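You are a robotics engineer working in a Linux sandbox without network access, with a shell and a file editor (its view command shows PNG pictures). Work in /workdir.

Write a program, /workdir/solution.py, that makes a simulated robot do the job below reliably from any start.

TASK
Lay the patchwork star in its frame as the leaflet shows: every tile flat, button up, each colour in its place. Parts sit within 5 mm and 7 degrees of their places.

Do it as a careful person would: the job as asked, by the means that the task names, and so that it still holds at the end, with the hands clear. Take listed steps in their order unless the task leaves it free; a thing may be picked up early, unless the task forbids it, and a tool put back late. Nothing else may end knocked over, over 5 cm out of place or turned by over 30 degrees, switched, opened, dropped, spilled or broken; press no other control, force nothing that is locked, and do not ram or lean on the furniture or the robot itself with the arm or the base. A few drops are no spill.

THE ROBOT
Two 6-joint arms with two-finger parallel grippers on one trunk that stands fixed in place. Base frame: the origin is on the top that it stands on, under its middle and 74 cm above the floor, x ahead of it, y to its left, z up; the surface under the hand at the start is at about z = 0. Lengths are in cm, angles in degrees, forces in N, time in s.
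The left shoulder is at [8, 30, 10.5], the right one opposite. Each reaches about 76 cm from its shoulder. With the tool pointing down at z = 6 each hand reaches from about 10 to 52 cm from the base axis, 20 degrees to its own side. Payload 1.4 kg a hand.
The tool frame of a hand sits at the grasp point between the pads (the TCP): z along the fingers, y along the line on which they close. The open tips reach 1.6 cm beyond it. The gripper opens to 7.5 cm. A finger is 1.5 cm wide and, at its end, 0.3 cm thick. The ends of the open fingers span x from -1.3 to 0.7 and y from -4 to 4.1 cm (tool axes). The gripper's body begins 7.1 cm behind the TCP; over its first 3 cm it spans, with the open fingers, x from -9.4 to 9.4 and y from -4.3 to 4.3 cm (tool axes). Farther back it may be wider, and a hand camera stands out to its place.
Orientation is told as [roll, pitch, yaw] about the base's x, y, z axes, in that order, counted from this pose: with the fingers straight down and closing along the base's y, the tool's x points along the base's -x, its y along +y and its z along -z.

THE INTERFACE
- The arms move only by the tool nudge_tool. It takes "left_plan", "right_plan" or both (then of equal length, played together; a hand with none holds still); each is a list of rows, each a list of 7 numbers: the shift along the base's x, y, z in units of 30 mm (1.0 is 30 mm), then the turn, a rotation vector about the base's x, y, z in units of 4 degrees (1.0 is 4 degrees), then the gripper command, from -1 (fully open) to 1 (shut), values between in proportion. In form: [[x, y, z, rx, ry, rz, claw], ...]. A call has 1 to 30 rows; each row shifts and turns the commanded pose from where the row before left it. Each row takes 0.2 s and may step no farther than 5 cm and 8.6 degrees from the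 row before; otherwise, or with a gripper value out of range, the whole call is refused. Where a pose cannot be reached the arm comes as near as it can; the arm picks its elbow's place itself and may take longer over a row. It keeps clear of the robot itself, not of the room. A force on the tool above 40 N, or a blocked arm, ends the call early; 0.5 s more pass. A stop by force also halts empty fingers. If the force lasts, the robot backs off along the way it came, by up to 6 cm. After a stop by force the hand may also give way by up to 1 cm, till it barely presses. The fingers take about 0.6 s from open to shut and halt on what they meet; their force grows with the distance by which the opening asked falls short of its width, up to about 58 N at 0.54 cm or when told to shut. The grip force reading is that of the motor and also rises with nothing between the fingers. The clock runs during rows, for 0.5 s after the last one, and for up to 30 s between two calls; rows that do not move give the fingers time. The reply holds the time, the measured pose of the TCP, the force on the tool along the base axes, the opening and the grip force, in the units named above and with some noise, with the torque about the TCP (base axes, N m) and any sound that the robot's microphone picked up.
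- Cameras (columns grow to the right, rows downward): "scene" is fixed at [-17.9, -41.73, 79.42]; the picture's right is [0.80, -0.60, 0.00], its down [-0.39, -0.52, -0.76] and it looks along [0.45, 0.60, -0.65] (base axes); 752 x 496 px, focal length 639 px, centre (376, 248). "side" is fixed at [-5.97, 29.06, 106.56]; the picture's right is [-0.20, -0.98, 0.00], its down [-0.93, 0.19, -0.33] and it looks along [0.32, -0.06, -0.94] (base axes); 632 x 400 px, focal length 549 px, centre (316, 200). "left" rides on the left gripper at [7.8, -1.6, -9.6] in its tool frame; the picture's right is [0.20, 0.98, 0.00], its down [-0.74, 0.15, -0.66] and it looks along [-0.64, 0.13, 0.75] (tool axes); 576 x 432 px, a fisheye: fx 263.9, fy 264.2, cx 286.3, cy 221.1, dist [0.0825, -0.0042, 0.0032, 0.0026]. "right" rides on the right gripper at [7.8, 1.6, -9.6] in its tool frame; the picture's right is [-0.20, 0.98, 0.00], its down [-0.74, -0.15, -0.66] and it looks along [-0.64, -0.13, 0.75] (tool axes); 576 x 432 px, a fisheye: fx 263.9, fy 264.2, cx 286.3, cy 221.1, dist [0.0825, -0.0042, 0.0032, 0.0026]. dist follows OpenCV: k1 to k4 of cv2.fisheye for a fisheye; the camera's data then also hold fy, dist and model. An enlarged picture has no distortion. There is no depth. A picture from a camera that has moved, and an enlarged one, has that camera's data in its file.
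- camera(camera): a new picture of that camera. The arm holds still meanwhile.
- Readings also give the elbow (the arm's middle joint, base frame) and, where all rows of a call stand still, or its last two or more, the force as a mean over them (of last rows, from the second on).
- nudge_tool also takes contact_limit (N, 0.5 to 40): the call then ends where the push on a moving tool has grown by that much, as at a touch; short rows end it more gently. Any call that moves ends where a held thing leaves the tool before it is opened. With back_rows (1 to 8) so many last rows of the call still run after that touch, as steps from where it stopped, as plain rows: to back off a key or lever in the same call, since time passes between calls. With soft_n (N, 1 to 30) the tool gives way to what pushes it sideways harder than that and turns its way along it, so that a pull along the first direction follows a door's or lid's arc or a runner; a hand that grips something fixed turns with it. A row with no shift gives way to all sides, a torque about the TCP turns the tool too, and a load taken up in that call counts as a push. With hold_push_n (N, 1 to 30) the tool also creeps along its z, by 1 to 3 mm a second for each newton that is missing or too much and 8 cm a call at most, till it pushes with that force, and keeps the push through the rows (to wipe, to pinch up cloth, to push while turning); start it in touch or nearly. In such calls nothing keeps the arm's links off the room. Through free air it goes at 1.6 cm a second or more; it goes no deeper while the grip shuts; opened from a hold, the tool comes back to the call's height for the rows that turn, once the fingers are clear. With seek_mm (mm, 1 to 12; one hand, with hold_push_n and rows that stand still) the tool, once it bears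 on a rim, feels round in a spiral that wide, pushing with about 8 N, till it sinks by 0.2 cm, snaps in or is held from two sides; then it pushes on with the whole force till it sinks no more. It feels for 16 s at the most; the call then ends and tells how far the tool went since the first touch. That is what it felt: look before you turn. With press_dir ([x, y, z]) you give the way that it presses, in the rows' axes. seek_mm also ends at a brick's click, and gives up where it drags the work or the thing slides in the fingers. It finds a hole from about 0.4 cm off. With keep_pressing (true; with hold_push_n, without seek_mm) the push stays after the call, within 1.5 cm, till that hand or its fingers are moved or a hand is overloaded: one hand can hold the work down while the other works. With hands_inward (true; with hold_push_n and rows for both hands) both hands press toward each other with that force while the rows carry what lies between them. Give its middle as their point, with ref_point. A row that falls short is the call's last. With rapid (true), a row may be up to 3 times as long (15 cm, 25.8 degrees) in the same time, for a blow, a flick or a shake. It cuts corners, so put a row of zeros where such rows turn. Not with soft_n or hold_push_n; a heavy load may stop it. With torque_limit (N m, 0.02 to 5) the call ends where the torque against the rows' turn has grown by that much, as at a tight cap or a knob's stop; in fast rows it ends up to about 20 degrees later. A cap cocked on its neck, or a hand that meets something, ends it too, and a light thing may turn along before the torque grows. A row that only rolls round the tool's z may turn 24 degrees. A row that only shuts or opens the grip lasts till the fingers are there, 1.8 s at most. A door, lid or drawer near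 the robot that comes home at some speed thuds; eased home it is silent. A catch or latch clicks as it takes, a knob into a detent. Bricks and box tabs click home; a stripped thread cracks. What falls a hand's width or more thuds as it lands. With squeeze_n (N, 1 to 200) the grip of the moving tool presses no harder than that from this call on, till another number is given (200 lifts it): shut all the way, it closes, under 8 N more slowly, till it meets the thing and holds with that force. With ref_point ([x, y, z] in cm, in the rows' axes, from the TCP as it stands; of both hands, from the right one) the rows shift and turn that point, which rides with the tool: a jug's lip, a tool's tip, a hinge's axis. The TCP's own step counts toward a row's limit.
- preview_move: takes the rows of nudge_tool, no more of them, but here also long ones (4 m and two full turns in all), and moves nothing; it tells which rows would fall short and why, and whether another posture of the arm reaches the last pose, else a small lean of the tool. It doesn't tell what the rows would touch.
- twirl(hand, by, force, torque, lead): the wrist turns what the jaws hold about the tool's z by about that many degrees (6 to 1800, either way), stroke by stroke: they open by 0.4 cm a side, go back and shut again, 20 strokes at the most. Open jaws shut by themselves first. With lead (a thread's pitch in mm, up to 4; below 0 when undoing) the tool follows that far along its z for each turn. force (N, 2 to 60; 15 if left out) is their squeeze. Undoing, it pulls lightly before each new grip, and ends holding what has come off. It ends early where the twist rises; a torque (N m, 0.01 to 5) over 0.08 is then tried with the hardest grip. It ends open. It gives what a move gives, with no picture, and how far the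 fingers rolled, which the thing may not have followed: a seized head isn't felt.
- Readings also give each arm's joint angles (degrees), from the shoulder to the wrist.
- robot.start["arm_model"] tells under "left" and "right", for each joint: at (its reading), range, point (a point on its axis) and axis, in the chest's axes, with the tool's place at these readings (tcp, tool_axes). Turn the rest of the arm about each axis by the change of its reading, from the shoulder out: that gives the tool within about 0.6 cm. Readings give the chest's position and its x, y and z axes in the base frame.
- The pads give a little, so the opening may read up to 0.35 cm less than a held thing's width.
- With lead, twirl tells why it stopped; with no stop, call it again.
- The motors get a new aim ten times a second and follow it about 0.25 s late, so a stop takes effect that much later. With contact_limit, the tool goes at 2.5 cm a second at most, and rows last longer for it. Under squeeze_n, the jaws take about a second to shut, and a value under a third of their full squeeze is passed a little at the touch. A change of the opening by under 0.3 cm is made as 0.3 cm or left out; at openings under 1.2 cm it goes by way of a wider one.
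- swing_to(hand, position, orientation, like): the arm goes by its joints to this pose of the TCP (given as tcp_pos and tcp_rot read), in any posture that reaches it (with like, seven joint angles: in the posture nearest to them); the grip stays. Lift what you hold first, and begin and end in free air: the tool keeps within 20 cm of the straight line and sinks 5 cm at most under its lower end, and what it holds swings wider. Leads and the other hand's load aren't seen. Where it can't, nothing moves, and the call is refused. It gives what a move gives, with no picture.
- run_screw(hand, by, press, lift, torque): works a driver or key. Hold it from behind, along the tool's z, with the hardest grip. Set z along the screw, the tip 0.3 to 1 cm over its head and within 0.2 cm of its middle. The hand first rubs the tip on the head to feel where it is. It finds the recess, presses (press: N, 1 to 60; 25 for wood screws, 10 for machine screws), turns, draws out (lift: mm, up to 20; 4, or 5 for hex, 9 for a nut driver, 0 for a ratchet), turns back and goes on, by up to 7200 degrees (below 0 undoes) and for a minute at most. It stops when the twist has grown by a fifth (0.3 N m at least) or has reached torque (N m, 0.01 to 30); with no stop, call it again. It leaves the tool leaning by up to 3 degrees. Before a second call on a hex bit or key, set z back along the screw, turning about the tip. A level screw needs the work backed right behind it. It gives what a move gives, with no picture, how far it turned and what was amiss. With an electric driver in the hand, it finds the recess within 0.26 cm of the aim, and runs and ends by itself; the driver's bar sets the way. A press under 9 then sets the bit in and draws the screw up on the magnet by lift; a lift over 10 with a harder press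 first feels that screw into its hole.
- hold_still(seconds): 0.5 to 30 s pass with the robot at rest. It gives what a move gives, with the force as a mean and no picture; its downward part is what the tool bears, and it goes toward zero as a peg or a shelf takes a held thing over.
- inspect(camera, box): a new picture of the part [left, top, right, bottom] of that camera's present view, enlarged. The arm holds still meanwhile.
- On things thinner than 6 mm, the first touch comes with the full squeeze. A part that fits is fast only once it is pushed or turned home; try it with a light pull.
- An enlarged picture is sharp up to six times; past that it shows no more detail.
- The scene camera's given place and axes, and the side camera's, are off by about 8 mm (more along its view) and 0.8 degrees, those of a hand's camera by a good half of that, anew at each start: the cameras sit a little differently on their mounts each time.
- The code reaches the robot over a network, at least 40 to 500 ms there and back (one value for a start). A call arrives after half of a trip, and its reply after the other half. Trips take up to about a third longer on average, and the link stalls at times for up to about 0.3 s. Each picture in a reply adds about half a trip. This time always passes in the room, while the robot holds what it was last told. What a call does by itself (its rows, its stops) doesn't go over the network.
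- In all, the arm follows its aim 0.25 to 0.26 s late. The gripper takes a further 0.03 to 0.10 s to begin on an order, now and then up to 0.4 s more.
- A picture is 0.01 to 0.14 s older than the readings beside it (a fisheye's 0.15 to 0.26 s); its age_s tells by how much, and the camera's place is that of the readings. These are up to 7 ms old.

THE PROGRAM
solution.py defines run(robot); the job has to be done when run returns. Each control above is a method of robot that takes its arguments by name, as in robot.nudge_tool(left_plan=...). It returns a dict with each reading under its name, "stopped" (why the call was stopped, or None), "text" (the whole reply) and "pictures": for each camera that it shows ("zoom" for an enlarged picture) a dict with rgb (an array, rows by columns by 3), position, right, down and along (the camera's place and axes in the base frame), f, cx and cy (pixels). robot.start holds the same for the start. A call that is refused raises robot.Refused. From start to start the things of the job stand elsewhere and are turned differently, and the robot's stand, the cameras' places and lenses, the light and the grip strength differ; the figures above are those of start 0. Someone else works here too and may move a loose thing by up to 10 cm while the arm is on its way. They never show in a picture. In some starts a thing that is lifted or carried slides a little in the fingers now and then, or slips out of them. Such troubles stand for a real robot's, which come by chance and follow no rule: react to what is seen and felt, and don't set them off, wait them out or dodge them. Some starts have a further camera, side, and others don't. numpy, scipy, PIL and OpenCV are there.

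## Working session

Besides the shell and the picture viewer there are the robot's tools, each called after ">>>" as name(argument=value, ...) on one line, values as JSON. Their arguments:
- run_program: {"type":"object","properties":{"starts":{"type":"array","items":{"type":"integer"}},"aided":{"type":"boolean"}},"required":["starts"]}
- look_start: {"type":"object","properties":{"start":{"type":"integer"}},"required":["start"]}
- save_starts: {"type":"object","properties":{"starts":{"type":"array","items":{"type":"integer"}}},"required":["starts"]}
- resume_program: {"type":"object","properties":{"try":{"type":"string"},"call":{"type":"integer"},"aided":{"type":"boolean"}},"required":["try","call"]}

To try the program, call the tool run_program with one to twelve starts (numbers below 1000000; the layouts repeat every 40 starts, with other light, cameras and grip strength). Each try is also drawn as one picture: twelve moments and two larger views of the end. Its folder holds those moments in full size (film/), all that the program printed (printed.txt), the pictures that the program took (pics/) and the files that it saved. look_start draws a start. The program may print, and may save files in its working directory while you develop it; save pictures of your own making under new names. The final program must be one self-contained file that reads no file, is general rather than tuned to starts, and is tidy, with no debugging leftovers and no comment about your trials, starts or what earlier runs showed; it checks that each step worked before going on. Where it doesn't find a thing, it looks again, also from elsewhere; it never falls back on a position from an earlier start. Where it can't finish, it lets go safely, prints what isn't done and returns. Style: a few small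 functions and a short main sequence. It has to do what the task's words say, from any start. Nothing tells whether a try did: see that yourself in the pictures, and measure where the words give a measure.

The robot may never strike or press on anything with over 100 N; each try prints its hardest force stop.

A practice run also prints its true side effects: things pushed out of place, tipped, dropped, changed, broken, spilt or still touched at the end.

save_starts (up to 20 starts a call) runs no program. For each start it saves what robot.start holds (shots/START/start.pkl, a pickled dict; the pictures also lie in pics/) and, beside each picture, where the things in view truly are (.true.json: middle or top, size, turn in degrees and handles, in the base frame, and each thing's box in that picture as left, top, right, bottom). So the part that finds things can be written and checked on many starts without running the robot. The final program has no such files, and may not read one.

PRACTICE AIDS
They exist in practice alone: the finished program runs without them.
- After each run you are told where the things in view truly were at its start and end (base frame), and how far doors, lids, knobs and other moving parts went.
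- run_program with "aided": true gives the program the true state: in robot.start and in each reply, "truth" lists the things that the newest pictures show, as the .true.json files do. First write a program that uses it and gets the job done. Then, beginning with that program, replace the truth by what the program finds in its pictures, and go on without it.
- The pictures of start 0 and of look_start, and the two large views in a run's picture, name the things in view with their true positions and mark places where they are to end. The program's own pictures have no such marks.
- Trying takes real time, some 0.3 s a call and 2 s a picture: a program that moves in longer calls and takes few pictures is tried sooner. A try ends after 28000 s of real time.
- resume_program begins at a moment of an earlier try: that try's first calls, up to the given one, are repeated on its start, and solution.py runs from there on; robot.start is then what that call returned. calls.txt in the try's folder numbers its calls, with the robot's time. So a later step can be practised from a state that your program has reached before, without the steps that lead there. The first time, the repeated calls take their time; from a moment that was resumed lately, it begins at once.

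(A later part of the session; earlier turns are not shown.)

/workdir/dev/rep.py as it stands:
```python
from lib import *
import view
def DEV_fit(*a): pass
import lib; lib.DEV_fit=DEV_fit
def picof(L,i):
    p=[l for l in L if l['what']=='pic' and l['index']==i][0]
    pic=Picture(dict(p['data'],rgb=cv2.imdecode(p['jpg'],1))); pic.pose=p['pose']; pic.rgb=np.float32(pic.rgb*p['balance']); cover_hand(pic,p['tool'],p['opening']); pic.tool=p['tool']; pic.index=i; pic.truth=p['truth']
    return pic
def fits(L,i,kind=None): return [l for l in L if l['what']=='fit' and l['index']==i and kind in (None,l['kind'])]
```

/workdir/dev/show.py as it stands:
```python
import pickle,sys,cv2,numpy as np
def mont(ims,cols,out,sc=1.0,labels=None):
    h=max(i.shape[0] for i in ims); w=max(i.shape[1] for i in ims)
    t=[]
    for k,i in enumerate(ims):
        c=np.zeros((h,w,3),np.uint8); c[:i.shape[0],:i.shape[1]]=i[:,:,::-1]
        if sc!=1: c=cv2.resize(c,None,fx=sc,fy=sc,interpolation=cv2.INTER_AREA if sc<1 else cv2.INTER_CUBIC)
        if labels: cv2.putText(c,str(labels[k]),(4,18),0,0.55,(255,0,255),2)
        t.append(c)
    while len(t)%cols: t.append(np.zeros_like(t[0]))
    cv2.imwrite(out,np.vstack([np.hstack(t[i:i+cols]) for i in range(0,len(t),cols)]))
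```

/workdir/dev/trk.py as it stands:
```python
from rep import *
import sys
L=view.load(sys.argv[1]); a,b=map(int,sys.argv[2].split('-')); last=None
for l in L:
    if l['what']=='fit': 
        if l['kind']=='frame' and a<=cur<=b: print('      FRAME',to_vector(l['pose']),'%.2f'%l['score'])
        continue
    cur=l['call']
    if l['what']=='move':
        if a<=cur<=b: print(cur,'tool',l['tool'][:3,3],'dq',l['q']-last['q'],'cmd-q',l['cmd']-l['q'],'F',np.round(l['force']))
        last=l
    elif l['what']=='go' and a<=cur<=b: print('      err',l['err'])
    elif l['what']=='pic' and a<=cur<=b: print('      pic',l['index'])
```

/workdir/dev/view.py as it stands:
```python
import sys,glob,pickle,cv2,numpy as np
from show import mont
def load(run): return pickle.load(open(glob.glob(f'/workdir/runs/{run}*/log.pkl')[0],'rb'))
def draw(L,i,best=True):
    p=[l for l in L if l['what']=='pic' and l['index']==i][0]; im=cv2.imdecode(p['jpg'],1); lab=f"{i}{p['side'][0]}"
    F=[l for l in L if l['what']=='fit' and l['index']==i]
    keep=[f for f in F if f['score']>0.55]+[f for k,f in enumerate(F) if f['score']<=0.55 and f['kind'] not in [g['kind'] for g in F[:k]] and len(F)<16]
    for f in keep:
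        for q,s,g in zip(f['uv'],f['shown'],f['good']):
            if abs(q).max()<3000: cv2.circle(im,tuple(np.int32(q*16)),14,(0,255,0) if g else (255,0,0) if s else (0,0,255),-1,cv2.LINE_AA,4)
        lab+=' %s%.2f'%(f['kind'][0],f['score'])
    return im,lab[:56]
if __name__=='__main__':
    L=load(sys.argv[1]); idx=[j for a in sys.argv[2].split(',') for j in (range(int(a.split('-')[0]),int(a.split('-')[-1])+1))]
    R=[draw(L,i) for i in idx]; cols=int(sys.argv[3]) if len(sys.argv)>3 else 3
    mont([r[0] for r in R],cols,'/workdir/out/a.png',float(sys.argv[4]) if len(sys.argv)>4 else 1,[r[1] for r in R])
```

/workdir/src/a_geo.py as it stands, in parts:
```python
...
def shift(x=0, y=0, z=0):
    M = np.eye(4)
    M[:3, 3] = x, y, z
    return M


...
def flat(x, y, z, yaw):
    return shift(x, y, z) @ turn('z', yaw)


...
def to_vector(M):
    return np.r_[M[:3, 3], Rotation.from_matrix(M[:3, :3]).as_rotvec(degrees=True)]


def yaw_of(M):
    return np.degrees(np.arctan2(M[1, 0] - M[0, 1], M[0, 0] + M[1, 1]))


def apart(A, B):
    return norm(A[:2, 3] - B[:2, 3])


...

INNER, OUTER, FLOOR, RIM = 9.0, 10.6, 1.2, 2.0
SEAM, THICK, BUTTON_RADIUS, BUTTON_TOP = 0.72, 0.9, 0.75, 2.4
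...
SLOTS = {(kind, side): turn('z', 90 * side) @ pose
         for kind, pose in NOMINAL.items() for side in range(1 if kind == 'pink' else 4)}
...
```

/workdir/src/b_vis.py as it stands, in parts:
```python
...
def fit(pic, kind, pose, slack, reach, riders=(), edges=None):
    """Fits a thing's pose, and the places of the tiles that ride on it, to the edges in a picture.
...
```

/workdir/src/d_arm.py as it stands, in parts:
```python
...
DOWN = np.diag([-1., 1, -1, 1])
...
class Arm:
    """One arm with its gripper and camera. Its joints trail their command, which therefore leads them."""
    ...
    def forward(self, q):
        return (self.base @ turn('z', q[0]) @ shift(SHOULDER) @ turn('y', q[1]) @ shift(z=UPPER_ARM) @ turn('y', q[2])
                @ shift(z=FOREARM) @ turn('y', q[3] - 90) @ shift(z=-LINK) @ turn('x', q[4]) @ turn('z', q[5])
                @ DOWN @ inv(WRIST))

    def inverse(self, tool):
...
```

```bash
cd /workdir; sed -i 's/9.0, 10.6, 1.2, 2.0/9.0, 10.6, 1.2, 1.8/' src/a_geo.py; cd dev; grep -E "plan|EXTRA|TROUBLE|search" ../runs/012_start0/log.txt | cut -c1-250 | sed -n '14,80p'; python trk.py 012_start0 340-350;  python trk.py 012_start0 705-716; python trk.py 012_start0 800-815
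```

```text
[270 p71 t398] search [40. 16.] [0, 1, 4, 3, 0]
[273 p72 t406] search [20. 40.] [0, 4, 4, 3, 0]
[274 p72 t406] plan left 0.11 tried 1 lean 0 [ 11.33  56.41   0.52 161.93] [-22.13   0.47  -5.48]
[308 p84 t456] plan left 0.12 tried 1 lean 0 [32.32 44.5   0.56 89.08] [-21.11  -0.07  26.67]
[341 p94 t501] plan left 0.71 tried 1 lean 0 [11.67 42.39  0.28  0.67] [-19.29   0.23  31.54]
[343 p94 t508] EXTRA stopped in row 30 (left hand): the arm was blocked (arm near the robot's body); the commanded pose is now the measured one ['stops so far:1', "stopped in row 30 (left hand):the arm was blocked (arm near the robot's body); the com
[345 p94 t508] TROUBLE the left arm was held up (stopped in row 30 (left hand): the arm was blocked (arm near the robot's body); the commanded pose is now the measured one)
[347 p94 t514] EXTRA None ['stops so far:1']
[348 p95 t514] search [12. 48.] [0, 2, 4, 3, 0]
[374 p95 t524] EXTRA None ['stops so far:1']
[394 p96 t524] plan left 1.90 tried 10 lean 0 [11.18 42.88  0.09  0.35] [-19.37   0.3  -41.12]
[396 p96 t532] EXTRA None ['stops so far:1']
[398 p97 t534] EXTRA None ['stops so far:1']
[399 p97 t536] EXTRA None ['stops so far:1']
[401 p98 t537] EXTRA None ['stops so far:1']
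[402 p98 t540] EXTRA None ['stops so far:1']
[403 p98 t542] EXTRA None ['stops so far:1']
[405 p98 t546] EXTRA None ['stops so far:1']
[406 p98 t548] EXTRA None ['stops so far:1']
[407 p98 t549] EXTRA None ['stops so far:1']
[408 p98 t551] EXTRA None ['stops so far:1']
[409 p98 t552] EXTRA None ['stops so far:1']
[410 p98 t554] EXTRA None ['stops so far:1']
[411 p98 t555] EXTRA None ['stops so far:1']
[412 p98 t557] EXTRA None ['stops so far:1']
[413 p98 t558] EXTRA None ['stops so far:1']
[414 p98 t560] EXTRA None ['stops so far:1']
[415 p98 t562] EXTRA None ['stops so far:1']
[416 p98 t562] plan left 0.26 tried 1 lean 0 [ 8.41 51.26  0.02 29.98] [-24.35  -0.17  43.69]
[418 p98 t567] EXTRA None ['stops so far:1']
[420 p99 t569] EXTRA None ['stops so far:1']
[422 p100 t571] EXTRA None ['stops so far:1']
[423 p100 t573] EXTRA None ['stops so far:1']
[424 p100 t576] EXTRA None ['stops so far:1']
[425 p100 t578] EXTRA None ['stops so far:1']
[427 p100 t585] EXTRA None ['stops so far:1']
[428 p100 t587] EXTRA None ['stops so far:1']
[431 p102 t590] EXTRA None ['stops so far:1']
[432 p102 t591] EXTRA None ['stops so far:1']
[434 p103 t593] EXTRA None ['stops so far:1']
[435 p103 t595] EXTRA None ['stops so far:1']
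[436 p103 t597] EXTRA None ['stops so far:1']
[437 p103 t598] EXTRA None ['stops so far:1']
[438 p103 t600] EXTRA None ['stops so far:1']
[439 p103 t602] EXTRA None ['stops so far:1']
[440 p103 t604] EXTRA None ['stops so far:1']
[441 p103 t605] EXTRA None ['stops so far:1']
[442 p103 t607] EXTRA None ['stops so far:1']
[445 p105 t609] EXTRA None ['stops so far:1']
[446 p105 t611] EXTRA None ['stops so far:1']
[447 p105 t613] EXTRA None ['stops so far:1']
[449 p106 t613] plan left 0.49 tried 1 lean 0 [31.8  57.44  0.53 92.88] [-14.9    1.45  56.65]
[451 p106 t621] EXTRA None ['stops so far:1']
[452 p106 t622] EXTRA None ['stops so far:1']
[454 p107 t625] EXTRA None ['stops so far:1']
[455 p107 t627] EXTRA None ['stops so far:1']
[457 p108 t628] EXTRA None ['stops so far:1']
[458 p108 t630] EXTRA None ['stops so far:1']
[459 p108 t631] EXTRA None ['stops so far:1']
[460 p108 t634] EXTRA None ['stops so far:1']
[461 p108 t637] EXTRA None ['stops so far:1']
[463 p108 t644] EXTRA None ['stops so far:1']
[464 p108 t645] EXTRA None ['stops so far:1']
[467 p110 t647] EXTRA None ['stops so far:1']
[468 p110 t649] EXTRA None ['stops so far:1']
[470 p111 t652] EXTRA None ['stops so far:1']
[471 p111 t653] EXTRA None ['stops so far:1']
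      pic 94
      FRAME [29.18 23.52 -0.17  1.41 -1.14  4.19] 0.87
343 tool [11.69 42.01  7.91] dq [ 76.47 -18.78  15.79   5.76   0.63  54.43] cmd-q [ 0.99  0.27  1.88 -2.18 -1.31 -0.74] F [ 0. -2. -2.]
347 tool [12.14 47.98 14.96] dq [ -1.67  13.83 -26.06  11.42  -1.7  -32.34] cmd-q [ 0.39  0.98 -1.26 -0.72 -0.89 -0.69] F [ 1. -6. -4.]
      pic 95
706 tool [25.06 12.99  4.63] dq [-0.03 -0.92  1.96  0.43 -0.3  -0.25] cmd-q [-0.03  6.82 -6.2   2.86  0.17 -0.84] F [-4. -7.  7.]
      pic 178
      pic 179
      FRAME [29.45 22.3  -0.58 -1.49  1.92  1.46] 0.89
710 tool [24.74 12.32  4.6 ] dq [ 0.23 -0.92  2.03  0.37 -0.71 -0.61] cmd-q [ 0.34  7.82 -8.24  2.49 -0.88 -1.4 ] F [ -5. -11.   6.]
714 tool [47.34 -3.63  6.09] dq [-36.63  -0.05  -3.74  -0.19  -4.96 -58.11] cmd-q [-0.07  0.49 -0.02 -1.01  0.05 -0.46] F [6. 4. 3.]
715 tool [47.78 -3.4   5.2 ] dq [ 0.03  1.18 -0.23 -1.08 -0.36 -1.1 ] cmd-q [-0.1   2.18 -0.3  -0.88 -0.62 -0.47] F [-1.  0.  2.]
716 tool [47.27 -3.73  4.58] dq [-0.15 -0.18  1.86 -0.08  0.52  1.09] cmd-q [-0.31  2.48 -1.04  2.02  0.91  0.65] F [-1.  1.  3.]
      err [-0.29 -0.15 -0.24  1.91 -2.66  0.16]
800 tool [46.86 -3.74  2.7 ] dq [-0.05 -0.11  1.48  0.06 -0.24 -0.03] cmd-q [-0.55  1.69 -0.08  1.26 -0.72  0.07] F [-7. -4.  0.]
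801 tool [46.99 -3.69  2.81] dq [-0.07  0.06 -0.36  0.02  0.09 -0.07] cmd-q [-0.53  1.69 -1.6  -0.16  0.1   0.15] F [-12.  -7.  -2.]
      err [-0.22 -0.05 -0.17 -0.17  0.4  -0.  ]
802 tool [47.18 -3.6   3.01] dq [-0.01  0.14 -0.7   0.15 -0.06 -0.01] cmd-q [-0.52  1.55 -0.9  -0.31  0.16  0.15] F [-11.  -8.  -1.]
803 tool [47.19 -3.55  7.74] dq [  0.03   3.3  -17.04  13.5    0.06   0.12] cmd-q [-0.16  1.77 -1.21  1.3   0.11 -0.05] F [-14.  -8.  -5.]
      err [ 0.01  0.05  0.13  0.15 -0.16  0.15]
805 tool [25.11 14.24  4.65] dq [34.23  6.81 -5.55  0.95 13.76 62.41] cmd-q [-0.24  4.54 -1.06 -2.16  0.48  0.83] F [-2. -3. 10.]
      pic 195
      pic 196
      pic 197
      FRAME [29.2  22.42 -0.55 -1.35  2.09  1.75] 0.90
810 tool [25.05 13.83  4.8 ] dq [-0.17  0.65 -1.55  1.89 -0.07 -0.71] cmd-q [-0.45  4.07 -0.38  0.9   0.39 -0.34] F [0. 0. 2.]
814 tool [47.3  -3.71  6.47] dq [-36.17  -5.9    7.27  -3.5   -7.88 -59.37] cmd-q [-0.06  1.97 -2.2   0.33 -0.17 -0.72] F [5. 3. 4.]
815 tool [47.35 -3.52  4.78] dq [ 0.25  4.43 -4.6   2.34 -0.43 -0.99] cmd-q [ 0.04  2.2  -2.17  2.04 -0.64 -0.42] F [-10.  -6.  -1.]
```

```bash
cd /workdir/dev; grep -E "plan|EXTRA|TROUBLE|search" ../runs/012_start22/log.txt | cut -c1-250; python trk.py 012_start22 468-478
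```

```text
[10 p3 t20] search [28. -8.] [1, 0, 0, 1, 0]
[15 p4 t33] search [40.  4.] [1, 0, 0, 1, 1]
[20 p5 t47] search [ 12. -16.] [1, 0, 1, 1, 1]
[25 p6 t61] search [16. 16.] [1, 3, 1, 1, 1]
[30 p7 t70] search [ 36. -36.] [3, 3, 4, 2, 1]
[33 p8 t77] search [ 12. -40.] [3, 3, 4, 3, 1]
[36 p9 t86] search [ 44. -16.] [3, 3, 4, 4, 1]
[38 p9 t86] search [  0. -20.] [3, 3, 4, 4, 1]
[39 p9 t86] plan right 0.01 tried 1 lean 0 [ 31.22 -34.09   0.47  -4.44] [-19.97   1.    -8.15]
[66 p17 t125] TROUBLE the frame is not to be seen
[80 p18 t147] search [ 32. -36.] [3, 3, 4, 4, 1]
[83 p19 t154] search [ 20. -16.] [3, 3, 4, 4, 1]
[86 p20 t163] search [ 12. -44.] [3, 3, 4, 4, 1]
[89 p21 t169] search [ 36. -56.] [3, 4, 4, 4, 1]
[92 p22 t176] search [ 44. -20.] [3, 4, 4, 4, 1]
[94 p22 t176] search [  0. -24.] [3, 4, 4, 4, 1]
[99 p23 t189] search [32.  4.] [3, 5, 4, 4, 1]
[104 p24 t202] search [  4. -64.] [3, 5, 4, 4, 1]
[105 p24 t202] plan right 0.01 tried 1 lean 0 [ 31.08 -34.63   0.32  -4.14] [-20.15  -0.5   -7.82]
[140 p33 t259] search [20. 20.] [2, 5, 4, 4, 1]
[143 p34 t265] search [40. 28.] [2, 5, 4, 4, 1]
[145 p34 t265] search [ 0. 12.] [2, 5, 4, 4, 1]
[150 p35 t276] search [36. -8.] [2, 5, 4, 4, 1]
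[152 p35 t276] search [  0. -16.] [2, 5, 4, 4, 1]
[155 p36 t283] search [ 16. -16.] [2, 5, 4, 4, 1]
[159 p36 t291] search [ 0. 20.] [2, 5, 4, 4, 1]
[162 p37 t296] search [12. 48.] [2, 5, 4, 4, 1]
[165 p37 t302] plan right 0.10 tried 1 lean 0 [ 46.72 -40.61   0.54 -92.47] [-1.75  1.25 -2.08]
[184 p43 t329] TROUBLE the frame is not to be seen
[199 p44 t353] search [ 40. -40.] [2, 5, 4, 4, 1]
[202 p45 t359] search [ 28. -24.] [2, 5, 4, 4, 1]
[205 p46 t367] search [ 40. -60.] [2, 5, 4, 4, 1]
[208 p47 t374] search [ 12. -48.] [2, 5, 4, 4, 1]
[212 p48 t384] search [40. -8.] [2, 5, 4, 4, 1]
[215 p49 t391] search [ 40. -64.] [2, 5, 4, 4, 1]
[219 p50 t402] search [ 12. -16.] [3, 5, 4, 4, 1]
[220 p50 t402] plan right 0.10 tried 1 lean 0 [ 46.66 -40.98   0.54 -92.77] [-1.73  1.   -1.99]
[256 p64 t449] TROUBLE the frame is not to be seen
[269 p64 t472] plan right 0.18 tried 1 lean 0 [ 46.42 -41.71   0.47 -93.42] [ 2.01 -0.22 -2.19]
[295 p72 t504] TROUBLE the frame is not to be seen
[308 p72 t526] plan right 0.15 tried 1 lean 0 [ 46.65 -41.57   0.6  -93.18] [ 1.05 -0.24 -2.2 ]
[351 p89 t572] plan right 0.04 tried 1 lean 0 [ 38.51 -26.86   0.26 -88.25] [-15.92   0.23  10.1 ]
[402 p98 t613] plan right 4.99 tried 7 lean -30 [ 14.53 -31.22   0.32  66.62] [ -7.01   5.48 -12.28]
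[423 p100 t648] plan right 0.07 tried 1 lean 0 [  9.77 -48.92   0.57  30.23] [-21.82   0.05 -21.51]
[467 p116 t692] plan right 0.13 tried 3 lean 0 [ 10.85  13.61   0.26 -24.17] [ 2.4   0.63 -2.33]
[472 p117 t702] EXTRA None ["right hand out of reach, approached as far as the arm can:row 3 (row 3: the arm would meet the robot's body; short by 0.5 cm and 0.0 degrees)"]
[474 p117 t702] TROUBLE the right arm was held up (None)
[481 p117 t718] plan left 0.13 tried 1 lean 0 [31.64 25.11  0.43 93.64] [-21.83  -0.6  -26.93]
[518 p129 t764] plan left 0.35 tried 1 lean 0 [ 22.53  34.29   0.01 -10.19] [-21.73  -1.68 -46.64]
[554 p137 t822] plan right 0.69 tried 1 lean 8 [  28.78   11.31    0.49 -177.06] [ -3.73  -2.39 -12.81]
[558 p138 t830] TROUBLE the white tile is no longer where it lay
469 tool [10.92 13.31  7.82] dq [ 38.92  47.81 -67.44  16.78  -1.23   3.48] cmd-q [ 0.11  2.86 -1.8   0.84  0.09 -0.01] F [1. 0. 3.]
      pic 117
471 tool [12.19 13.57  5.79] dq [-1.91  5.64 -5.22  2.45  0.81  0.  ] cmd-q [-0.04  1.93 -1.68  1.82  1.17  0.04] F [-2. -4.  1.]
      err [ 0.34  0.05  0.37  1.74 -0.3  -0.36]
472 tool [11.88 13.19  3.62] dq [ 0.38  0.43  4.54 -3.06 -0.13  0.03] cmd-q [ 0.44  2.5  -0.59 -0.83  0.33  0.02] F [-0. -5.  1.]
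475 tool [12.02 13.46  5.37] dq [-0.16  0.6  -5.31  3.81  0.07 -0.04] cmd-q [ 0.08 -0.45 -0.39  0.41  0.17  0.17] F [2. 4. 0.]
476 tool [12.03 13.46  5.37] dq [-0.01  0.01 -0.01  0.01 -0.    0.01] cmd-q [ 0.09 -0.46 -0.38  0.41  0.17  0.16] F [1. 5. 1.]
477 tool [12.03 13.42 10.1 ] dq [-0.07 -7.28  1.57 -0.3   0.17  0.07] cmd-q [ 0.11 -2.32  0.93 -1.2  -0.    0.03] F [ 2. 14.  4.]
      err [ 0.   -0.04  0.13  5.97 -0.74  0.01]
```

```bash
cd /workdir/dev; grep -v "stops so far:[0-9]'\]$" ../runs/012_start0/log.txt | cut -c1-170 | awk -F'[[ ]' '$2>678' | head -50; python - <<'EOF'
from rep import *
L=view.load('012_start0'); A=Arm.__new__(Arm); A.base=shift(6,-30,10.5)
for l in L:
    if l['what']=='move' and (698<l['call']<712 or 802<l['call']<813): print(l['call'],l['cmd'],to_vector(A.forward(l['cmd'])@DOWN),to_vector(l['tool']@DOWN),l['opening'])
EOF
python view.py 012_start29 14,15,23,24 4 0.65; cp ../out/a.png ../out/b.png;  python view.py 012_start0 176-179,195-197,194 4 0.65; python -c "
import cv2,numpy as np
a,b=cv2.imread('../out/a.png'),cv2.imread('../out/b.png'); w=min(a.shape[1],b.shape[1]); cv2.imwrite('../out/a.png',np.vstack([b[:,:w],a[:,:w]]))"
```

```text
[681 p171 t976] laid r1:0.1/0.1[-0.11  0.02  0.37] b3:0.5/0.9[ 0.02  0.07 -0.18] b0:0.8/0.9[ 0.   -0.13 -0.07]
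[684 p171 t980] plan right 2.78 tried 1 lean 16 [ 48.32  -3.07   0.34 178.77] [ -9.51 -12.67 -48.47]
[687 p172 t988] hover [ 47.47  -3.7   -0.01   2.52   0.28 176.3 ] 0.84 bias -0.01
[691 p173 t993] pregrasp [ 47.56  -3.62   0.16   2.34   0.09 176.3 ] 0.64 bias 0.06
[699 p174 t1010] held [  -0.34    0.02   -2.71  -14.78    2.41 -164.11] 0.68
[700 p175 t1010] still 0.62
[703 p176 t1014] held [  -0.23    0.01   -2.67  -11.07    2.03 -164.55] 0.66
[704 p177 t1014] still 0.74
[707 p178 t1018] held [  -0.17    0.01   -2.65   -7.43    1.67 -164.82] 0.60
[708 p179 t1018] still 0.70
[712 p179 t1022] TROUBLE the right arm was held up (None)
[733 p180 t1067] plan right 0.18 tried 1 lean 0 [ 39.46 -13.3    0.21  90.56] [-11.78   0.4    3.82]
[736 p181 t1072] hover [ 40.01 -12.92   0.12   0.98   1.55  90.21] 0.88 bias 0.01
[739 p182 t1076] pregrasp [ 40.2  -12.84   0.25   0.93   1.29  90.23] 0.67 bias 0.04
[758 p182 t1113] plan left 0.16 tried 1 lean 0 [ 13.71   1.4   -0.04 119.84] [-20.56   0.2   26.36]
[762 p183 t1121] hover [ 13.25   1.25   0.01  -1.32  -0.07 123.16] 0.84 bias -0.01
[764 p184 t1124] pregrasp [ 13.03   1.29   0.06  -1.65   0.11 123.2 ] 0.72 bias 0.03
[770 p185 t1136] held [  0.2    0.04  -2.71  -1.1    0.   165.3 ] 0.69
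[771 p186 t1136] still 0.80
[774 p187 t1140] still 0.88
[782 p188 t1152] held [  0.08  -0.03  -2.51  -2.08  -1.   164.33] 0.53
[783 p189 t1152] still 0.92
[783 p189 t1152] seat ('blue', 1) [-0.05  0.06  0.29 -0.58  1.41 -0.87] 0.07 True
[785 p190 t1155] held [  0.06  -0.02  -2.47  -1.8   -1.73 164.51] 0.56
[786 p191 t1155] still 0.82
[786 p191 t1155] seat ('blue', 1) [-0.02 -0.    0.33 -0.19  0.82  0.33] 0.02 True
[790 p192 t1161] laid b3:0.6/0.8[0.12 0.05 0.52] b0:0.6/0.6[ 0.02 -0.13  0.03] b1:0.8/0.9[-0.12 -0.07  0.88]
[793 p192 t1166] plan right 2.93 tried 1 lean 16 [ 47.65  -3.56   0.64 176.2 ] [-10.89 -11.53 -50.7 ]
[796 p193 t1173] hover [ 47.51  -3.79   0.02   2.79   0.34 175.75] 0.78 bias -0.00
[798 p194 t1176] pregrasp [ 47.64  -3.83   0.15   2.95   0.34 175.7 ] 0.72 bias 0.04
[806 p195 t1191] held [  -0.03    0.02   -2.66  -14.06    2.89 -164.88] 0.56
[807 p196 t1191] still 0.55
[808 p197 t1191] held [   0.01    0.02   -2.67  -12.33    2.44 -164.89] 0.48
[810 p197 t1196] EXTRA stopped in row 11 (right hand): the force on the tool passed its limit at 40 N (the readings are from after the stop); the commanded pose is now th
[812 p197 t1196] TROUBLE the right arm was held up (stopped in row 11 (right hand): the force on the tool passed its limit at 40 N (the readings are from after the stop);
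[814 p197 t1203] EXTRA None ['stops so far:2, the hardest at 40 N']
[815 p197 t1205] EXTRA None ['stops so far:2, the hardest at 40 N']
[816 p197 t1206] EXTRA None ['stops so far:2, the hardest at 40 N']
[817 p197 t1208] EXTRA None ['stops so far:2, the hardest at 40 N']
[818 p197 t1210] EXTRA None ['stops so far:2, the hardest at 40 N']
[819 p197 t1211] EXTRA None ['stops so far:2, the hardest at 40 N']
[820 p197 t1212] EXTRA None ['stops so far:2, the hardest at 40 N']
[821 p197 t1214] EXTRA None ['stops so far:2, the hardest at 40 N']
[822 p197 t1216] EXTRA None ['stops so far:2, the hardest at 40 N']
[824 p197 t1223] EXTRA None ['stops so far:2, the hardest at 40 N']
702 [66.06 67.66 10.33 11.5   3.24  9.66] [24.87 13.01  1.71  3.33  1.16 75.71] [25.27 13.69  4.64  5.32 -3.91 77.1 ] 1.17
706 [66.2  67.61 10.33 11.5   2.55  9.71] [24.96 12.98  1.75  2.7   0.77 75.91] [25.06 12.99  4.63  4.3  -2.65 76.82] 1.17
710 [66.8  67.69 10.33 11.5   0.79  8.54] [24.89 12.98  1.69  0.99 -0.04 75.33] [24.74 12.32  4.6   2.88 -1.57 76.41] 1.17
803 [ 32.52  57.58  17.06   8.71 -11.45 -50.95] [ 47.01  -3.79   6.81  -4.14 -12.61 -19.  ] [ 47.19  -3.55   7.74  -2.96 -14.07 -18.98] 1.19
805 [66.68 67.16 11.67  6.2   2.68 12.34] [25.5  14.82  1.31  5.04 -3.47 79.06] [25.11 14.24  4.65  5.28 -4.92 78.46] 1.19
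810 [66.3  67.35 10.79 11.16  2.52 10.46] [24.96 13.02  1.76  2.76  0.6  76.76] [25.05 13.83  4.8   4.72 -3.97 77.59] 1.19
```

View /workdir/out/a.png

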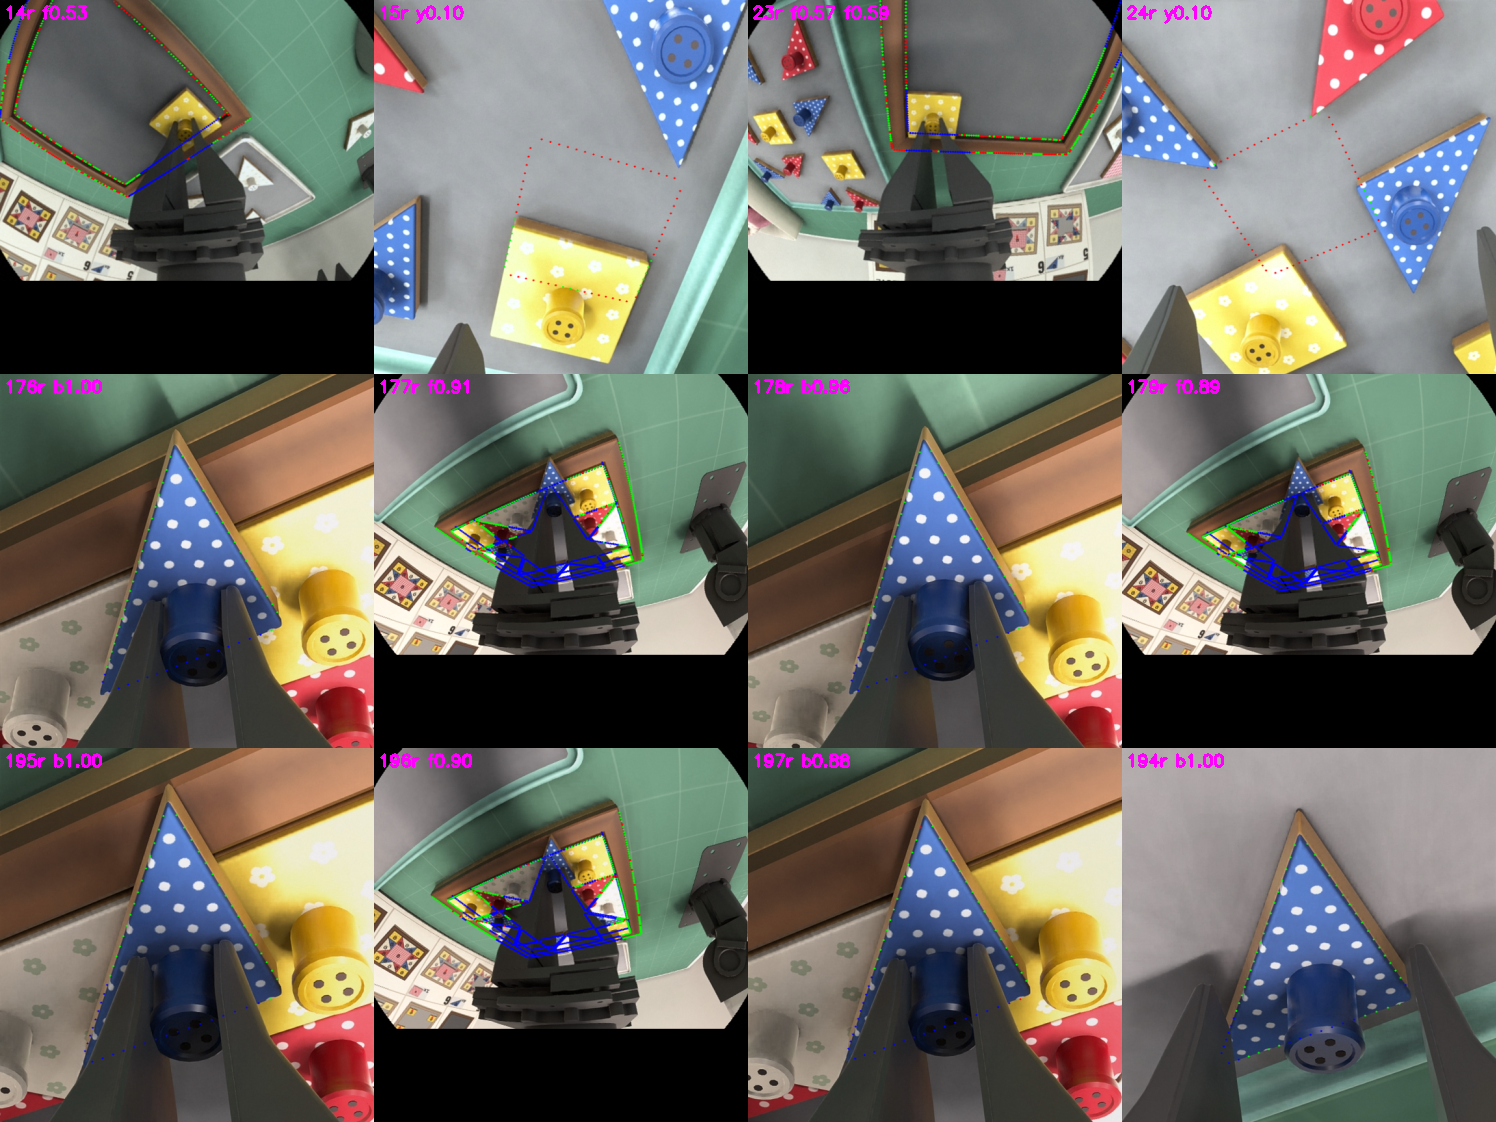

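```bash
cd /workdir/dev; sed -n 1,30p ../runs/012_start29/log.txt | cut -c1-170; python trk.py 012_start29 56-73; python - <<'EOF'
from rep import *
L=view.load('012_start22')
for l in L:
    if l['what']=='fit' and l['kind']=='white' and l['score']>.5 and l['index']<30: print(l['index'],to_vector(l['pose']),round(l['score'],2))
EOF
```

```text
[23 p6 t43] search [ 28. -16.] [2, 0, 0, 0, 0]
[28 p7 t57] search [36.  4.] [2, 3, 0, 0, 1]
[33 p8 t71] search [ 12. -20.] [2, 3, 0, 0, 1]
[36 p9 t79] search [ 44. -28.] [4, 3, 2, 2, 1]
[37 p9 t79] plan right 0.00 tried 1 lean 0 [ 32.53 -42.25  -0.26  -5.22] [-21.07   4.05  -6.79]
[40 p10 t87] hover [ 32.52 -44.65   0.04   3.58  -4.74  -4.77] 0.89 bias 0.01
[44 p11 t93] pregrasp [ 32.46 -44.83   0.39   2.47  -4.91  -4.36] 0.64 bias 0.07
[51 p12 t109] held [ 0.12 -0.01 -2.74 -0.21  0.49 31.48] 0.55
[52 p13 t109] still 0.66
[56 p14 t116] still 0.66
[56 p14 t116] TROUBLE the frame is not to be seen
[69 p14 t141] plan right 0.15 tried 1 lean 0 [ 46.12 -49.5    0.13 176.7 ] [  1.73   2.7  -33.24]
[72 p15 t146] TROUBLE the yellow tile is no longer where it lay
[75 p16 t150] search [ 40. -48.] [5, 3, 3, 2, 1]
[76 p16 t150] plan right 0.23 tried 1 lean 0 [ 47.59 -52.27   0.68 176.79] [  1.6    3.17 -45.17]
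[79 p17 t158] hover [ 46.87 -52.87   0.64  -6.84  -5.92 177.11] 0.84 bias 0.01
[82 p18 t162] pregrasp [ 46.61 -53.1    0.84  -8.01  -4.93 176.98] 0.51 bias 0.02
[90 p19 t179] held [  -0.12   -0.02   -3.35    0.09   -1.2  -105.18] 0.81
[91 p20 t179] still 0.75
[95 p21 t186] still 0.82
[102 p22 t198] held [  -0.12   -0.02   -3.35    0.11   -0.91 -105.12] 0.77
[103 p23 t198] still 0.75
[103 p23 t198] TROUBLE the frame is not to be seen
[117 p23 t225] plan right 0.31 tried 1 lean 0 [ 30.2  -40.22  -0.27 174.15] [-20.92   3.61   4.23]
[120 p24 t231] TROUBLE the yellow tile is no longer where it lay
[121 p24 t231] plan right 0.31 tried 1 lean 0 [  40.43  -36.93    0.78 -178.58] [-17.26   0.88  -1.59]
[124 p25 t236] hover [  39.68  -36.29    0.2     4.06    3.81 -178.89] 0.95 bias 0.01
[127 p26 t240] pregrasp [  39.5   -36.79    0.17    5.78    4.98 -178.81] 0.59 bias -0.01
[135 p27 t256] held [   0.15   -0.01   -2.73    0.41   -0.23 -164.24] 0.75
[136 p28 t256] still 0.86
      pic 14
      FRAME [ 25.82 -15.12  -0.75   5.23   1.88  -8.92] 0.53
      FRAME [ 25.82 -15.12  -0.75   5.23   1.88  -8.92] 0.53
      FRAME [ 44.11 -19.54  -1.14   5.57   1.51  -8.26] 0.00
      FRAME [ 45.06 -14.57  -0.86   5.77   1.78  -7.97] 0.00
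      FRAME [  6.48 -12.04  -0.17   5.41   1.57  -8.92] 0.00
58 tool [ 31.62 -45.18   7.78] dq [-85.12   7.6  -14.6    7.9   -0.28  -0.18] cmd-q [ 0.15  1.53 -2.22  1.77  0.95 -0.94] F [-7.  5. -4.]
59 tool [ 32.04 -44.66   4.94] dq [ 0.54  1.76  4.52 -6.07  1.18 -0.55] cmd-q [ 0.27  1.12  0.42 -0.94  0.83 -1.12] F [-1. -0.  4.]
60 tool [ 31.9  -44.86   5.13] dq [-0.37 -0.16 -0.26  0.42 -0.21 -0.13] cmd-q [-0.02 -1.64 -1.46  1.07 -1.08 -1.1 ] F [ 1.  0. -5.]
      err [-0.21  0.    0.02  0.17  0.26 -0.01]
61 tool [ 32.16 -44.79   4.24] dq [ 0.34  0.58  1.33 -2.31  0.08 -0.03] cmd-q [ 0.25  1.17  0.49 -0.77 -0.14 -0.32] F [ 0. -0.  3.]
      err [ 0.05  0.07 -0.07  0.02 -0.12  0.3 ]
62 tool [ 32.15 -44.97   3.81] dq [-0.3   0.45  0.44 -0.89 -0.   -0.  ] cmd-q [ 0.01  0.98  0.66 -0.75 -0.14 -0.32] F [0. 2. 3.]
      err [ 0.04 -0.11 -0.1   0.02 -0.12  0.  ]
63 tool [ 32.17 -44.93   3.44] dq [ 0.08  0.44  0.35 -0.58  0.01  0.02] cmd-q [ 0.47  0.82  0.91 -1.05 -0.15 -0.34] F [-0.  1.  3.]
      err [ 0.06 -0.07 -0.07  0.13  0.04  0.1 ]
64 tool [ 32.24 -44.9    3.2 ] dq [ 0.14 -0.09  0.64 -0.95 -0.02  0.06] cmd-q [ 0.33 -0.23  0.86 -0.98 -0.14 -0.4 ] F [ 3. -2.  3.]
      err [ 0.13 -0.04  0.09 -0.1  -0.28  0.3 ]
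65 tool [ 32.18 -44.98   3.09] dq [-0.21  0.13  0.11 -0.16 -0.01 -0.19] cmd-q [ 0.    1.37  1.32 -1.7  -0.13 -1.02] F [ 1. -1.  8.]
      err [ 0.07 -0.12  0.38 -0.04 -0.2  -0.1 ]
66 tool [ 32.2 -44.9   3.2] dq [ 0.15 -0.12 -0.11  0.23  0.    0.05] cmd-q [-0.03 -0.14 -0.26 -0.11 -0.06 -0.22] F [-4.  2. -1.]
67 tool [ 32.22 -44.88   3.21] dq [ 0.06  0.01 -0.04  0.03  0.    0.04] cmd-q [-0.09 -0.16 -0.22 -0.14 -0.06 -0.26] F [-3.  1. -2.]
68 tool [ 32.47 -45.     7.88] dq [-0.   -1.88 -8.55 10.51  0.1  -0.1 ] cmd-q [ 0.13 -2.35 -0.43  0.87 -0.15 -0.07] F [ 0. -1. -5.]
      err [ 0.25 -0.12  0.07  0.14  0.02 -0.09]
71 tool [ 47.18 -49.69   7.48] dq [  3.19  37.63 -57.68  19.46  -2.41 -30.41] cmd-q [-0.    1.09 -0.98  4.07 -1.08 -0.69] F [-12.   6.  -5.]
      pic 15
6 [ 10.85  13.61   0.26  -0.92   0.55 -24.17] 0.92
6 [30.89 25.17  0.3   0.28  0.84 93.8 ] 0.82
6 [ 21.88  34.32  -0.08  -2.2    0.42 -10.5 ] 0.92
6 [  38.91   21.88    0.25   -1.78   -1.23 -130.71] 0.64
21 [  33.87  -76.33    0.43   -0.26   -0.95 -179.05] 0.53
22 [60.83 -9.92  0.38 -2.42  2.74 53.68] 0.62
23 [  28.18   11.39    0.3    -0.07    0.03 -177.01] 0.96
```

```bash
cd /workdir/dev; cat > cal.py <<'EOF'
from rep import *
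import lib
def errors(run):
    L=view.load(run); P={l['index']:l for l in L if l['what']=='pic'}; out=[]; done=set()
    F0=None
    for p in P.values():
        for t in p['truth'] or []:
            if 'frame' in t['name'] and F0 is None: F0=t
    for l in L:
        if l['what']=='fit' and l['kind']=='frame' and l['score']>.5 and l['index'] not in done:
            done.add(l['index']); p=P[l['index']]
            T=[t for t in p['truth'] or [] if 'frame' in t['name']] or [F0]; t=T[0]
            pose=l['pose']
            if run[:3] in('012','009','008'):
                pic=picof(L,l['index']); R=[]
                for M in l['riders']:
                    s=min(SLOTS,key=lambda s:apart(SLOTS[s],M)); R.append((s[0],SLOTS[s]))
                pose=fit(pic,'frame',pose,(1,1,.8,2,2,4),.3,R).pose
            yaw=(t['yaw']-yaw_of(pose)+45)%90-45+yaw_of(pose)
            true=flat(*t['centre'][:2],0,yaw)@inv(pose)@p['tool']
            out.append(dict(side=p['side'],i=l['index'],read=p['tool'],true=true,op=p['opening'],pose=pose))
    return out
if __name__=='__main__':
    D={run:errors(run) for run in sys.argv[1:]}
    pickle.dump(D,open('../out/cal.pkl','wb'))
    for run in D:
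        print(run)
        for e in D[run][:12]:
            A=Arm.__new__(Arm); A.base=shift(6,30 if e['side']=='left' else -30,10.5)
            print(' ',e['side'][0],e['i'],np.round(A.inverse(e['read'])),'dpos',e['true'][:3,3]-e['read'][:3,3],'rot tool',to_vector(inv(e['read'])@e['true'])[3:],'dq',A.inverse(e['true'])-A.inverse(e['read']))
EOF
timeout 570 python cal.py 012_start29 012_start22 012_start7 012_start15 012_start0 012_start6 | head -56
```

```text
012_start29
  r 5 [13.  8. 76.  6.  0. -1.] dpos [ 0.05 -0.54  0.03] rot tool [ 3.84  2.77 -1.06] dq [ 1.17  2.42 -2.3   2.75 -3.78 -0.2 ]
  r 13 [ 52.   5.  94. -14.   1.  -1.] dpos [ 0.96 -1.41 -0.13] rot tool [ 4.02  3.56 -0.87] dq [-0.78  2.28 -1.72  3.01 -3.97  1.61]
  r 14 [ 52.   5. 101. -21.   4.  -2.] dpos [ 1.06 -1.34 -0.11] rot tool [ 4.49  3.25 -0.98] dq [-0.58  2.33 -2.01  3.06 -4.39  1.68]
  r 20 [ 12.   8.  96. -14.   6.  -7.] dpos [ 1.7  -0.79  0.06] rot tool [ 4.75  2.52 -0.56] dq [ 0.37  5.88 -6.93  4.07 -4.42  0.39]
  r 21 [ 11.   9.  95. -17.   5.  -5.] dpos [ 0.02 -0.39  0.08] rot tool [ 4.21  2.58 -0.85] dq [ 1.53  2.5  -2.91  3.29 -3.98 -0.54]
  r 23 [  9.  11.  97. -20.   5.  -3.] dpos [-0.04 -0.28  0.14] rot tool [ 4.44  2.7  -0.82] dq [ 1.88  2.37 -2.95  3.46 -4.29 -0.93]
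  r 28 [ 18. -21. 118. -11.   4. -42.] dpos [ 0.27 -0.77 -0.35] rot tool [ 5.38 -0.95 -1.04] dq [ 1.79  3.15 -1.59  1.31 -4.67 -0.68]
  r 32 [ 33.  19.  76. -10.   3.   3.] dpos [ 0.39 -0.83  0.05] rot tool [ 3.67  3.14 -1.19] dq [ 0.48  2.48 -3.13  3.54 -3.88  0.75]
012_start22
  l 2 [-40.  25.  54.   9.  -0.  -0.] dpos [ 0.24  0.42 -0.  ] rot tool [-1.57  1.25  1.13] dq [-0.11  1.09 -1.39  1.52  1.59 -1.01]
  r 13 [60. 27. 67. -3. -1. 10.] dpos [-0.19  0.79 -0.07] rot tool [ 1.31 -1.62 -0.47] dq [ 1.3  -0.38  0.45 -1.85 -1.02 -0.79]
  r 14 [58. 29. 71. -7.  2. 11.] dpos [-0.05  0.62 -0.2 ] rot tool [ 1.56 -1.04 -0.41] dq [ 1.14 -0.08  0.33 -1.59 -1.3  -0.76]
  r 16 [ 60.  31.  71. -10.   2.   9.] dpos [-0.02  0.54 -0.04] rot tool [ 1.49 -1.36 -0.57] dq [ 0.99 -0.51  0.58 -1.68 -1.23 -0.47]
  r 28 [59. 28. 66. -3.  2. 10.] dpos [-0.08  0.74 -0.15] rot tool [ 1.85 -1.61 -0.55] dq [ 1.36 -0.5   0.78 -2.21 -1.54 -0.86]
  r 29 [58. 29. 70. -7.  2. 10.] dpos [-0.05  0.56 -0.02] rot tool [ 1.36 -1.25 -0.42] dq [ 0.99 -0.41  0.4  -1.48 -1.1  -0.61]
  r 31 [ 60.  31.  71. -10.   2.   9.] dpos [ 0.03  0.62 -0.06] rot tool [ 1.39 -1.54 -0.55] dq [ 0.93 -0.44  0.49 -1.8  -1.14 -0.43]
  r 32 [60. 29. 63. -1.  2.  9.] dpos [-0.04  0.75 -0.21] rot tool [ 1.56 -1.43 -0.47] dq [ 1.18 -0.15  0.43 -1.95 -1.33 -0.75]
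  r 41 [45. 46. 37.  9.  2. 24.] dpos [-0.02  0.71 -0.23] rot tool [ 2.29 -1.07 -0.39] dq [ 1.28 -1.14  2.26 -3.05 -1.63 -0.94]
  r 42 [45. 45. 45.  1.  3. 24.] dpos [-0.17  0.62 -0.2 ] rot tool [ 2.07 -0.76 -0.64] dq [ 1.34 -1.05  2.1  -2.63 -1.58 -0.75]
  r 54 [45. 46. 38.  8.  2. 24.] dpos [-0.08  0.63 -0.23] rot tool [ 2.07 -0.74 -0.42] dq [ 1.24 -0.89  1.91 -2.54 -1.58 -0.85]
  r 56 [44. 45. 45.  2.  2. 25.] dpos [-0.06  0.72 -0.24] rot tool [ 1.96 -1.11 -0.63] dq [ 1.22 -0.98  1.99 -2.87 -1.31 -0.65]
012_start7
  l 2 [-41.  25.  54.   8.   0.   0.] dpos [-0.15  0.7   0.36] rot tool [-1.37  0.61  1.43] dq [-0.11 -0.69  0.27  1.02  1.38 -1.31]
  l 10 [ 22. -13. 115. -11.  -1.  32.] dpos [-0.06 -0.38  0.12] rot tool [-1.85  1.01  1.39] dq [-1.99  1.48 -1.17  1.52  0.95  0.58]
  l 11 [ 25. -10. 117. -17.  -1.  29.] dpos [-0.12 -0.38  0.07] rot tool [-1.59  1.18  1.11] dq [-1.59  1.25 -0.96  1.51  0.79  0.48]
  l 13 [ 28. -10. 120. -20.  -0.  26.] dpos [-0.06 -0.56  0.11] rot tool [-1.97  1.26  1.17] dq [-2.39  1.36 -1.1   1.78  1.15  1.24]
  l 17 [-15. -16. 114.  -9.   0.  38.] dpos [ 0.09  0.27 -0.12] rot tool [-2.06  0.16  1.49] dq [-0.73  1.6  -0.84  0.64  1.55 -0.74]
  l 19 [-14. -14. 120. -16.  -1.  39.] dpos [ 0.01  0.4  -0.07] rot tool [-2.34  0.26  1.45] dq [-0.5   1.7  -1.05  1.02  1.65 -0.95]
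  l 21 [-17. -15. 124. -20.  -1.  42.] dpos [ 0.14  0.51 -0.18] rot tool [-2.38  0.11  1.  ] dq [-0.05  1.95 -0.98  0.69  1.7  -0.94]
  l 24 [-18. -17. 125. -20.  -1.  43.] dpos [ 0.25  0.59 -0.27] rot tool [-2.47 -0.42  1.17] dq [-0.12  1.88 -0.78  0.25  2.11 -1.05]
  l 27 [-18. -16. 125. -20.  -1.  43.] dpos [ 0.22  0.59 -0.28] rot tool [-2.42 -0.76  1.38] dq [-0.32  1.56 -0.57  0.11  2.29 -1.05]
  l 29 [-18. -19. 116.  -9.  -1.  43.] dpos [ 0.09  0.49 -0.15] rot tool [-2.23  0.07  1.43] dq [-0.16  1.61 -0.75  0.7   1.6  -1.28]
  l 33 [ 26. -14. 114.  -9.  -2.  28.] dpos [ 0.03 -0.31  0.05] rot tool [-1.85  0.78  1.59] dq [-2.13  1.41 -1.04  1.15  1.21  0.51]
  l 34 [ 26. -11. 118. -17.  -1.  30.] dpos [-0.11 -0.34  0.09] rot tool [-1.72  1.14  1.37] dq [-1.64  1.36 -1.09  1.57  0.88  0.24]
012_start15
  l 2 [-40.  24.  55.   8.  -0.  -0.] dpos [-0.27 -0.51 -0.02] rot tool [-0.87 -1.9   0.42] dq [-1.29 -1.69  2.25 -2.44  0.97  0.85]
  l 10 [-31.  35.  56.   2.  -0.   5.] dpos [-0.2  -0.32 -0.06] rot tool [-0.72 -1.58  0.47] dq [-0.91 -1.62  2.38 -2.27  0.82  0.44]
  l 11 [-32.  36.  61.  -4.   1.   6.] dpos [-0.24 -0.44  0.  ] rot tool [-0.69 -1.81  0.6 ] dq [-1.1  -1.69  2.35 -2.36  0.85  0.47]
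  l 13 [-31.  37.  62.  -6.   1.   4.] dpos [-0.29 -0.4   0.01] rot tool [-0.84 -1.78  0.49] dq [-1.12 -1.85  2.63 -2.46  0.94  0.59]
  l 14 [-31.  36.  52.   4.   1.   4.] dpos [-0.09 -0.44 -0.12] rot tool [-0.67 -2.04  0.55] dq [-0.96 -1.81  2.78 -2.93  0.8   0.38]
  r 18 [40. 49. 32. 10.  2. -6.] dpos [ 0.39 -0.17 -0.13] rot tool [ 0.85  0.46 -2.69] dq [ 0.07  1.66 -2.66  1.52 -0.81  2.64]
  r 19 [ 40.  46.  43.   1.   0. -10.] dpos [ 0.24 -0.16 -0.27] rot tool [ 0.59  1.32 -2.72] dq [ 0.05  2.25 -3.11  2.25 -0.38  2.67]
  r 21 [39. 45. 47. -4.  0. -8.] dpos [ 0.26 -0.11 -0.19] rot tool [ 0.5   1.21 -2.75] dq [ 0.08  2.12 -3.07  2.22 -0.35  2.67]
  r 22 [39. 46. 36.  7.  0. -8.] dpos [ 0.24 -0.08 -0.09] rot tool [ 0.81  0.46 -2.69] dq [ 0.26  1.42 -2.23  1.37 -0.75  2.43]
  r 26 [58. 24. 72. -6.  0. 18.] dpos [ 0.39 -0.31 -0.26] rot tool [ 0.31  1.19 -2.63] dq [-0.16  0.78 -0.31  0.55 -0.68  2.78]
  r 27 [ 57.  23.  79. -13.   0.  19.] dpos [ 0.45 -0.34 -0.08] rot tool [ 0.29  1.08 -2.7 ] dq [-0.28  0.68 -0.59  0.83 -0.65  2.99]
  r 29 [ 57.  22.  84. -17.   1.  19.] dpos [ 0.42 -0.31 -0.64] rot tool [ 1.94  0.61 -2.77] dq [ 0.42  0.14  1.45 -1.69 -2.04  2.34]
012_start0
  l 2 [-40.  25.  54.   9.  -0.  -0.] dpos [-0.69  0.38 -0.32] rot tool [-0.56 -0.21  1.23] dq [-0.63 -2.36  4.08 -1.93  0.59 -0.6 ]
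  l 8 [-22.  24.  72.  -3.  -2.  -3.] dpos [-0.09  0.13 -0.07] rot tool [0.92 1.43 1.35] dq [ 0.33  1.15 -1.13  1.48 -0.8  -1.74]
  l 9 [-24.  21.  82. -14.   0.  -2.] dpos [-0.09  0.33 -0.08] rot tool [1.09 1.63 1.14] dq [ 0.75  1.15 -1.12  1.65 -1.02 -1.89]
  l 11 [-25.  24.  81. -15.   1.  -1.] dpos [-0.04  0.35  0.02] rot tool [1.12 1.49 1.17] dq [ 0.81  1.03 -1.26  1.75 -1.06 -1.98]
  l 15 [-24.  18.  79.  -9.   1.  -1.] dpos [-0.15  0.11 -0.1 ] rot tool [1.16 1.51 1.43] dq [ 0.39  1.08 -1.    1.48 -1.11 -1.81]
  l 16 [-24.  20.  82. -14.   1.  -3.] dpos [-0.14  0.16  0.03] rot tool [1.07 1.44 1.45] dq [ 0.41  0.96 -1.16  1.71 -0.99 -1.86]
  l 18 [-24.  24.  81. -16.   0.  -2.] dpos [-0.07  0.38  0.03] rot tool [1.08 1.36 1.22] dq [ 0.8   0.84 -1.03  1.6  -1.01 -2.02]Exception ignored on flushing sys.stdout:
BrokenPipeError: [Errno 32] Broken pipe
```

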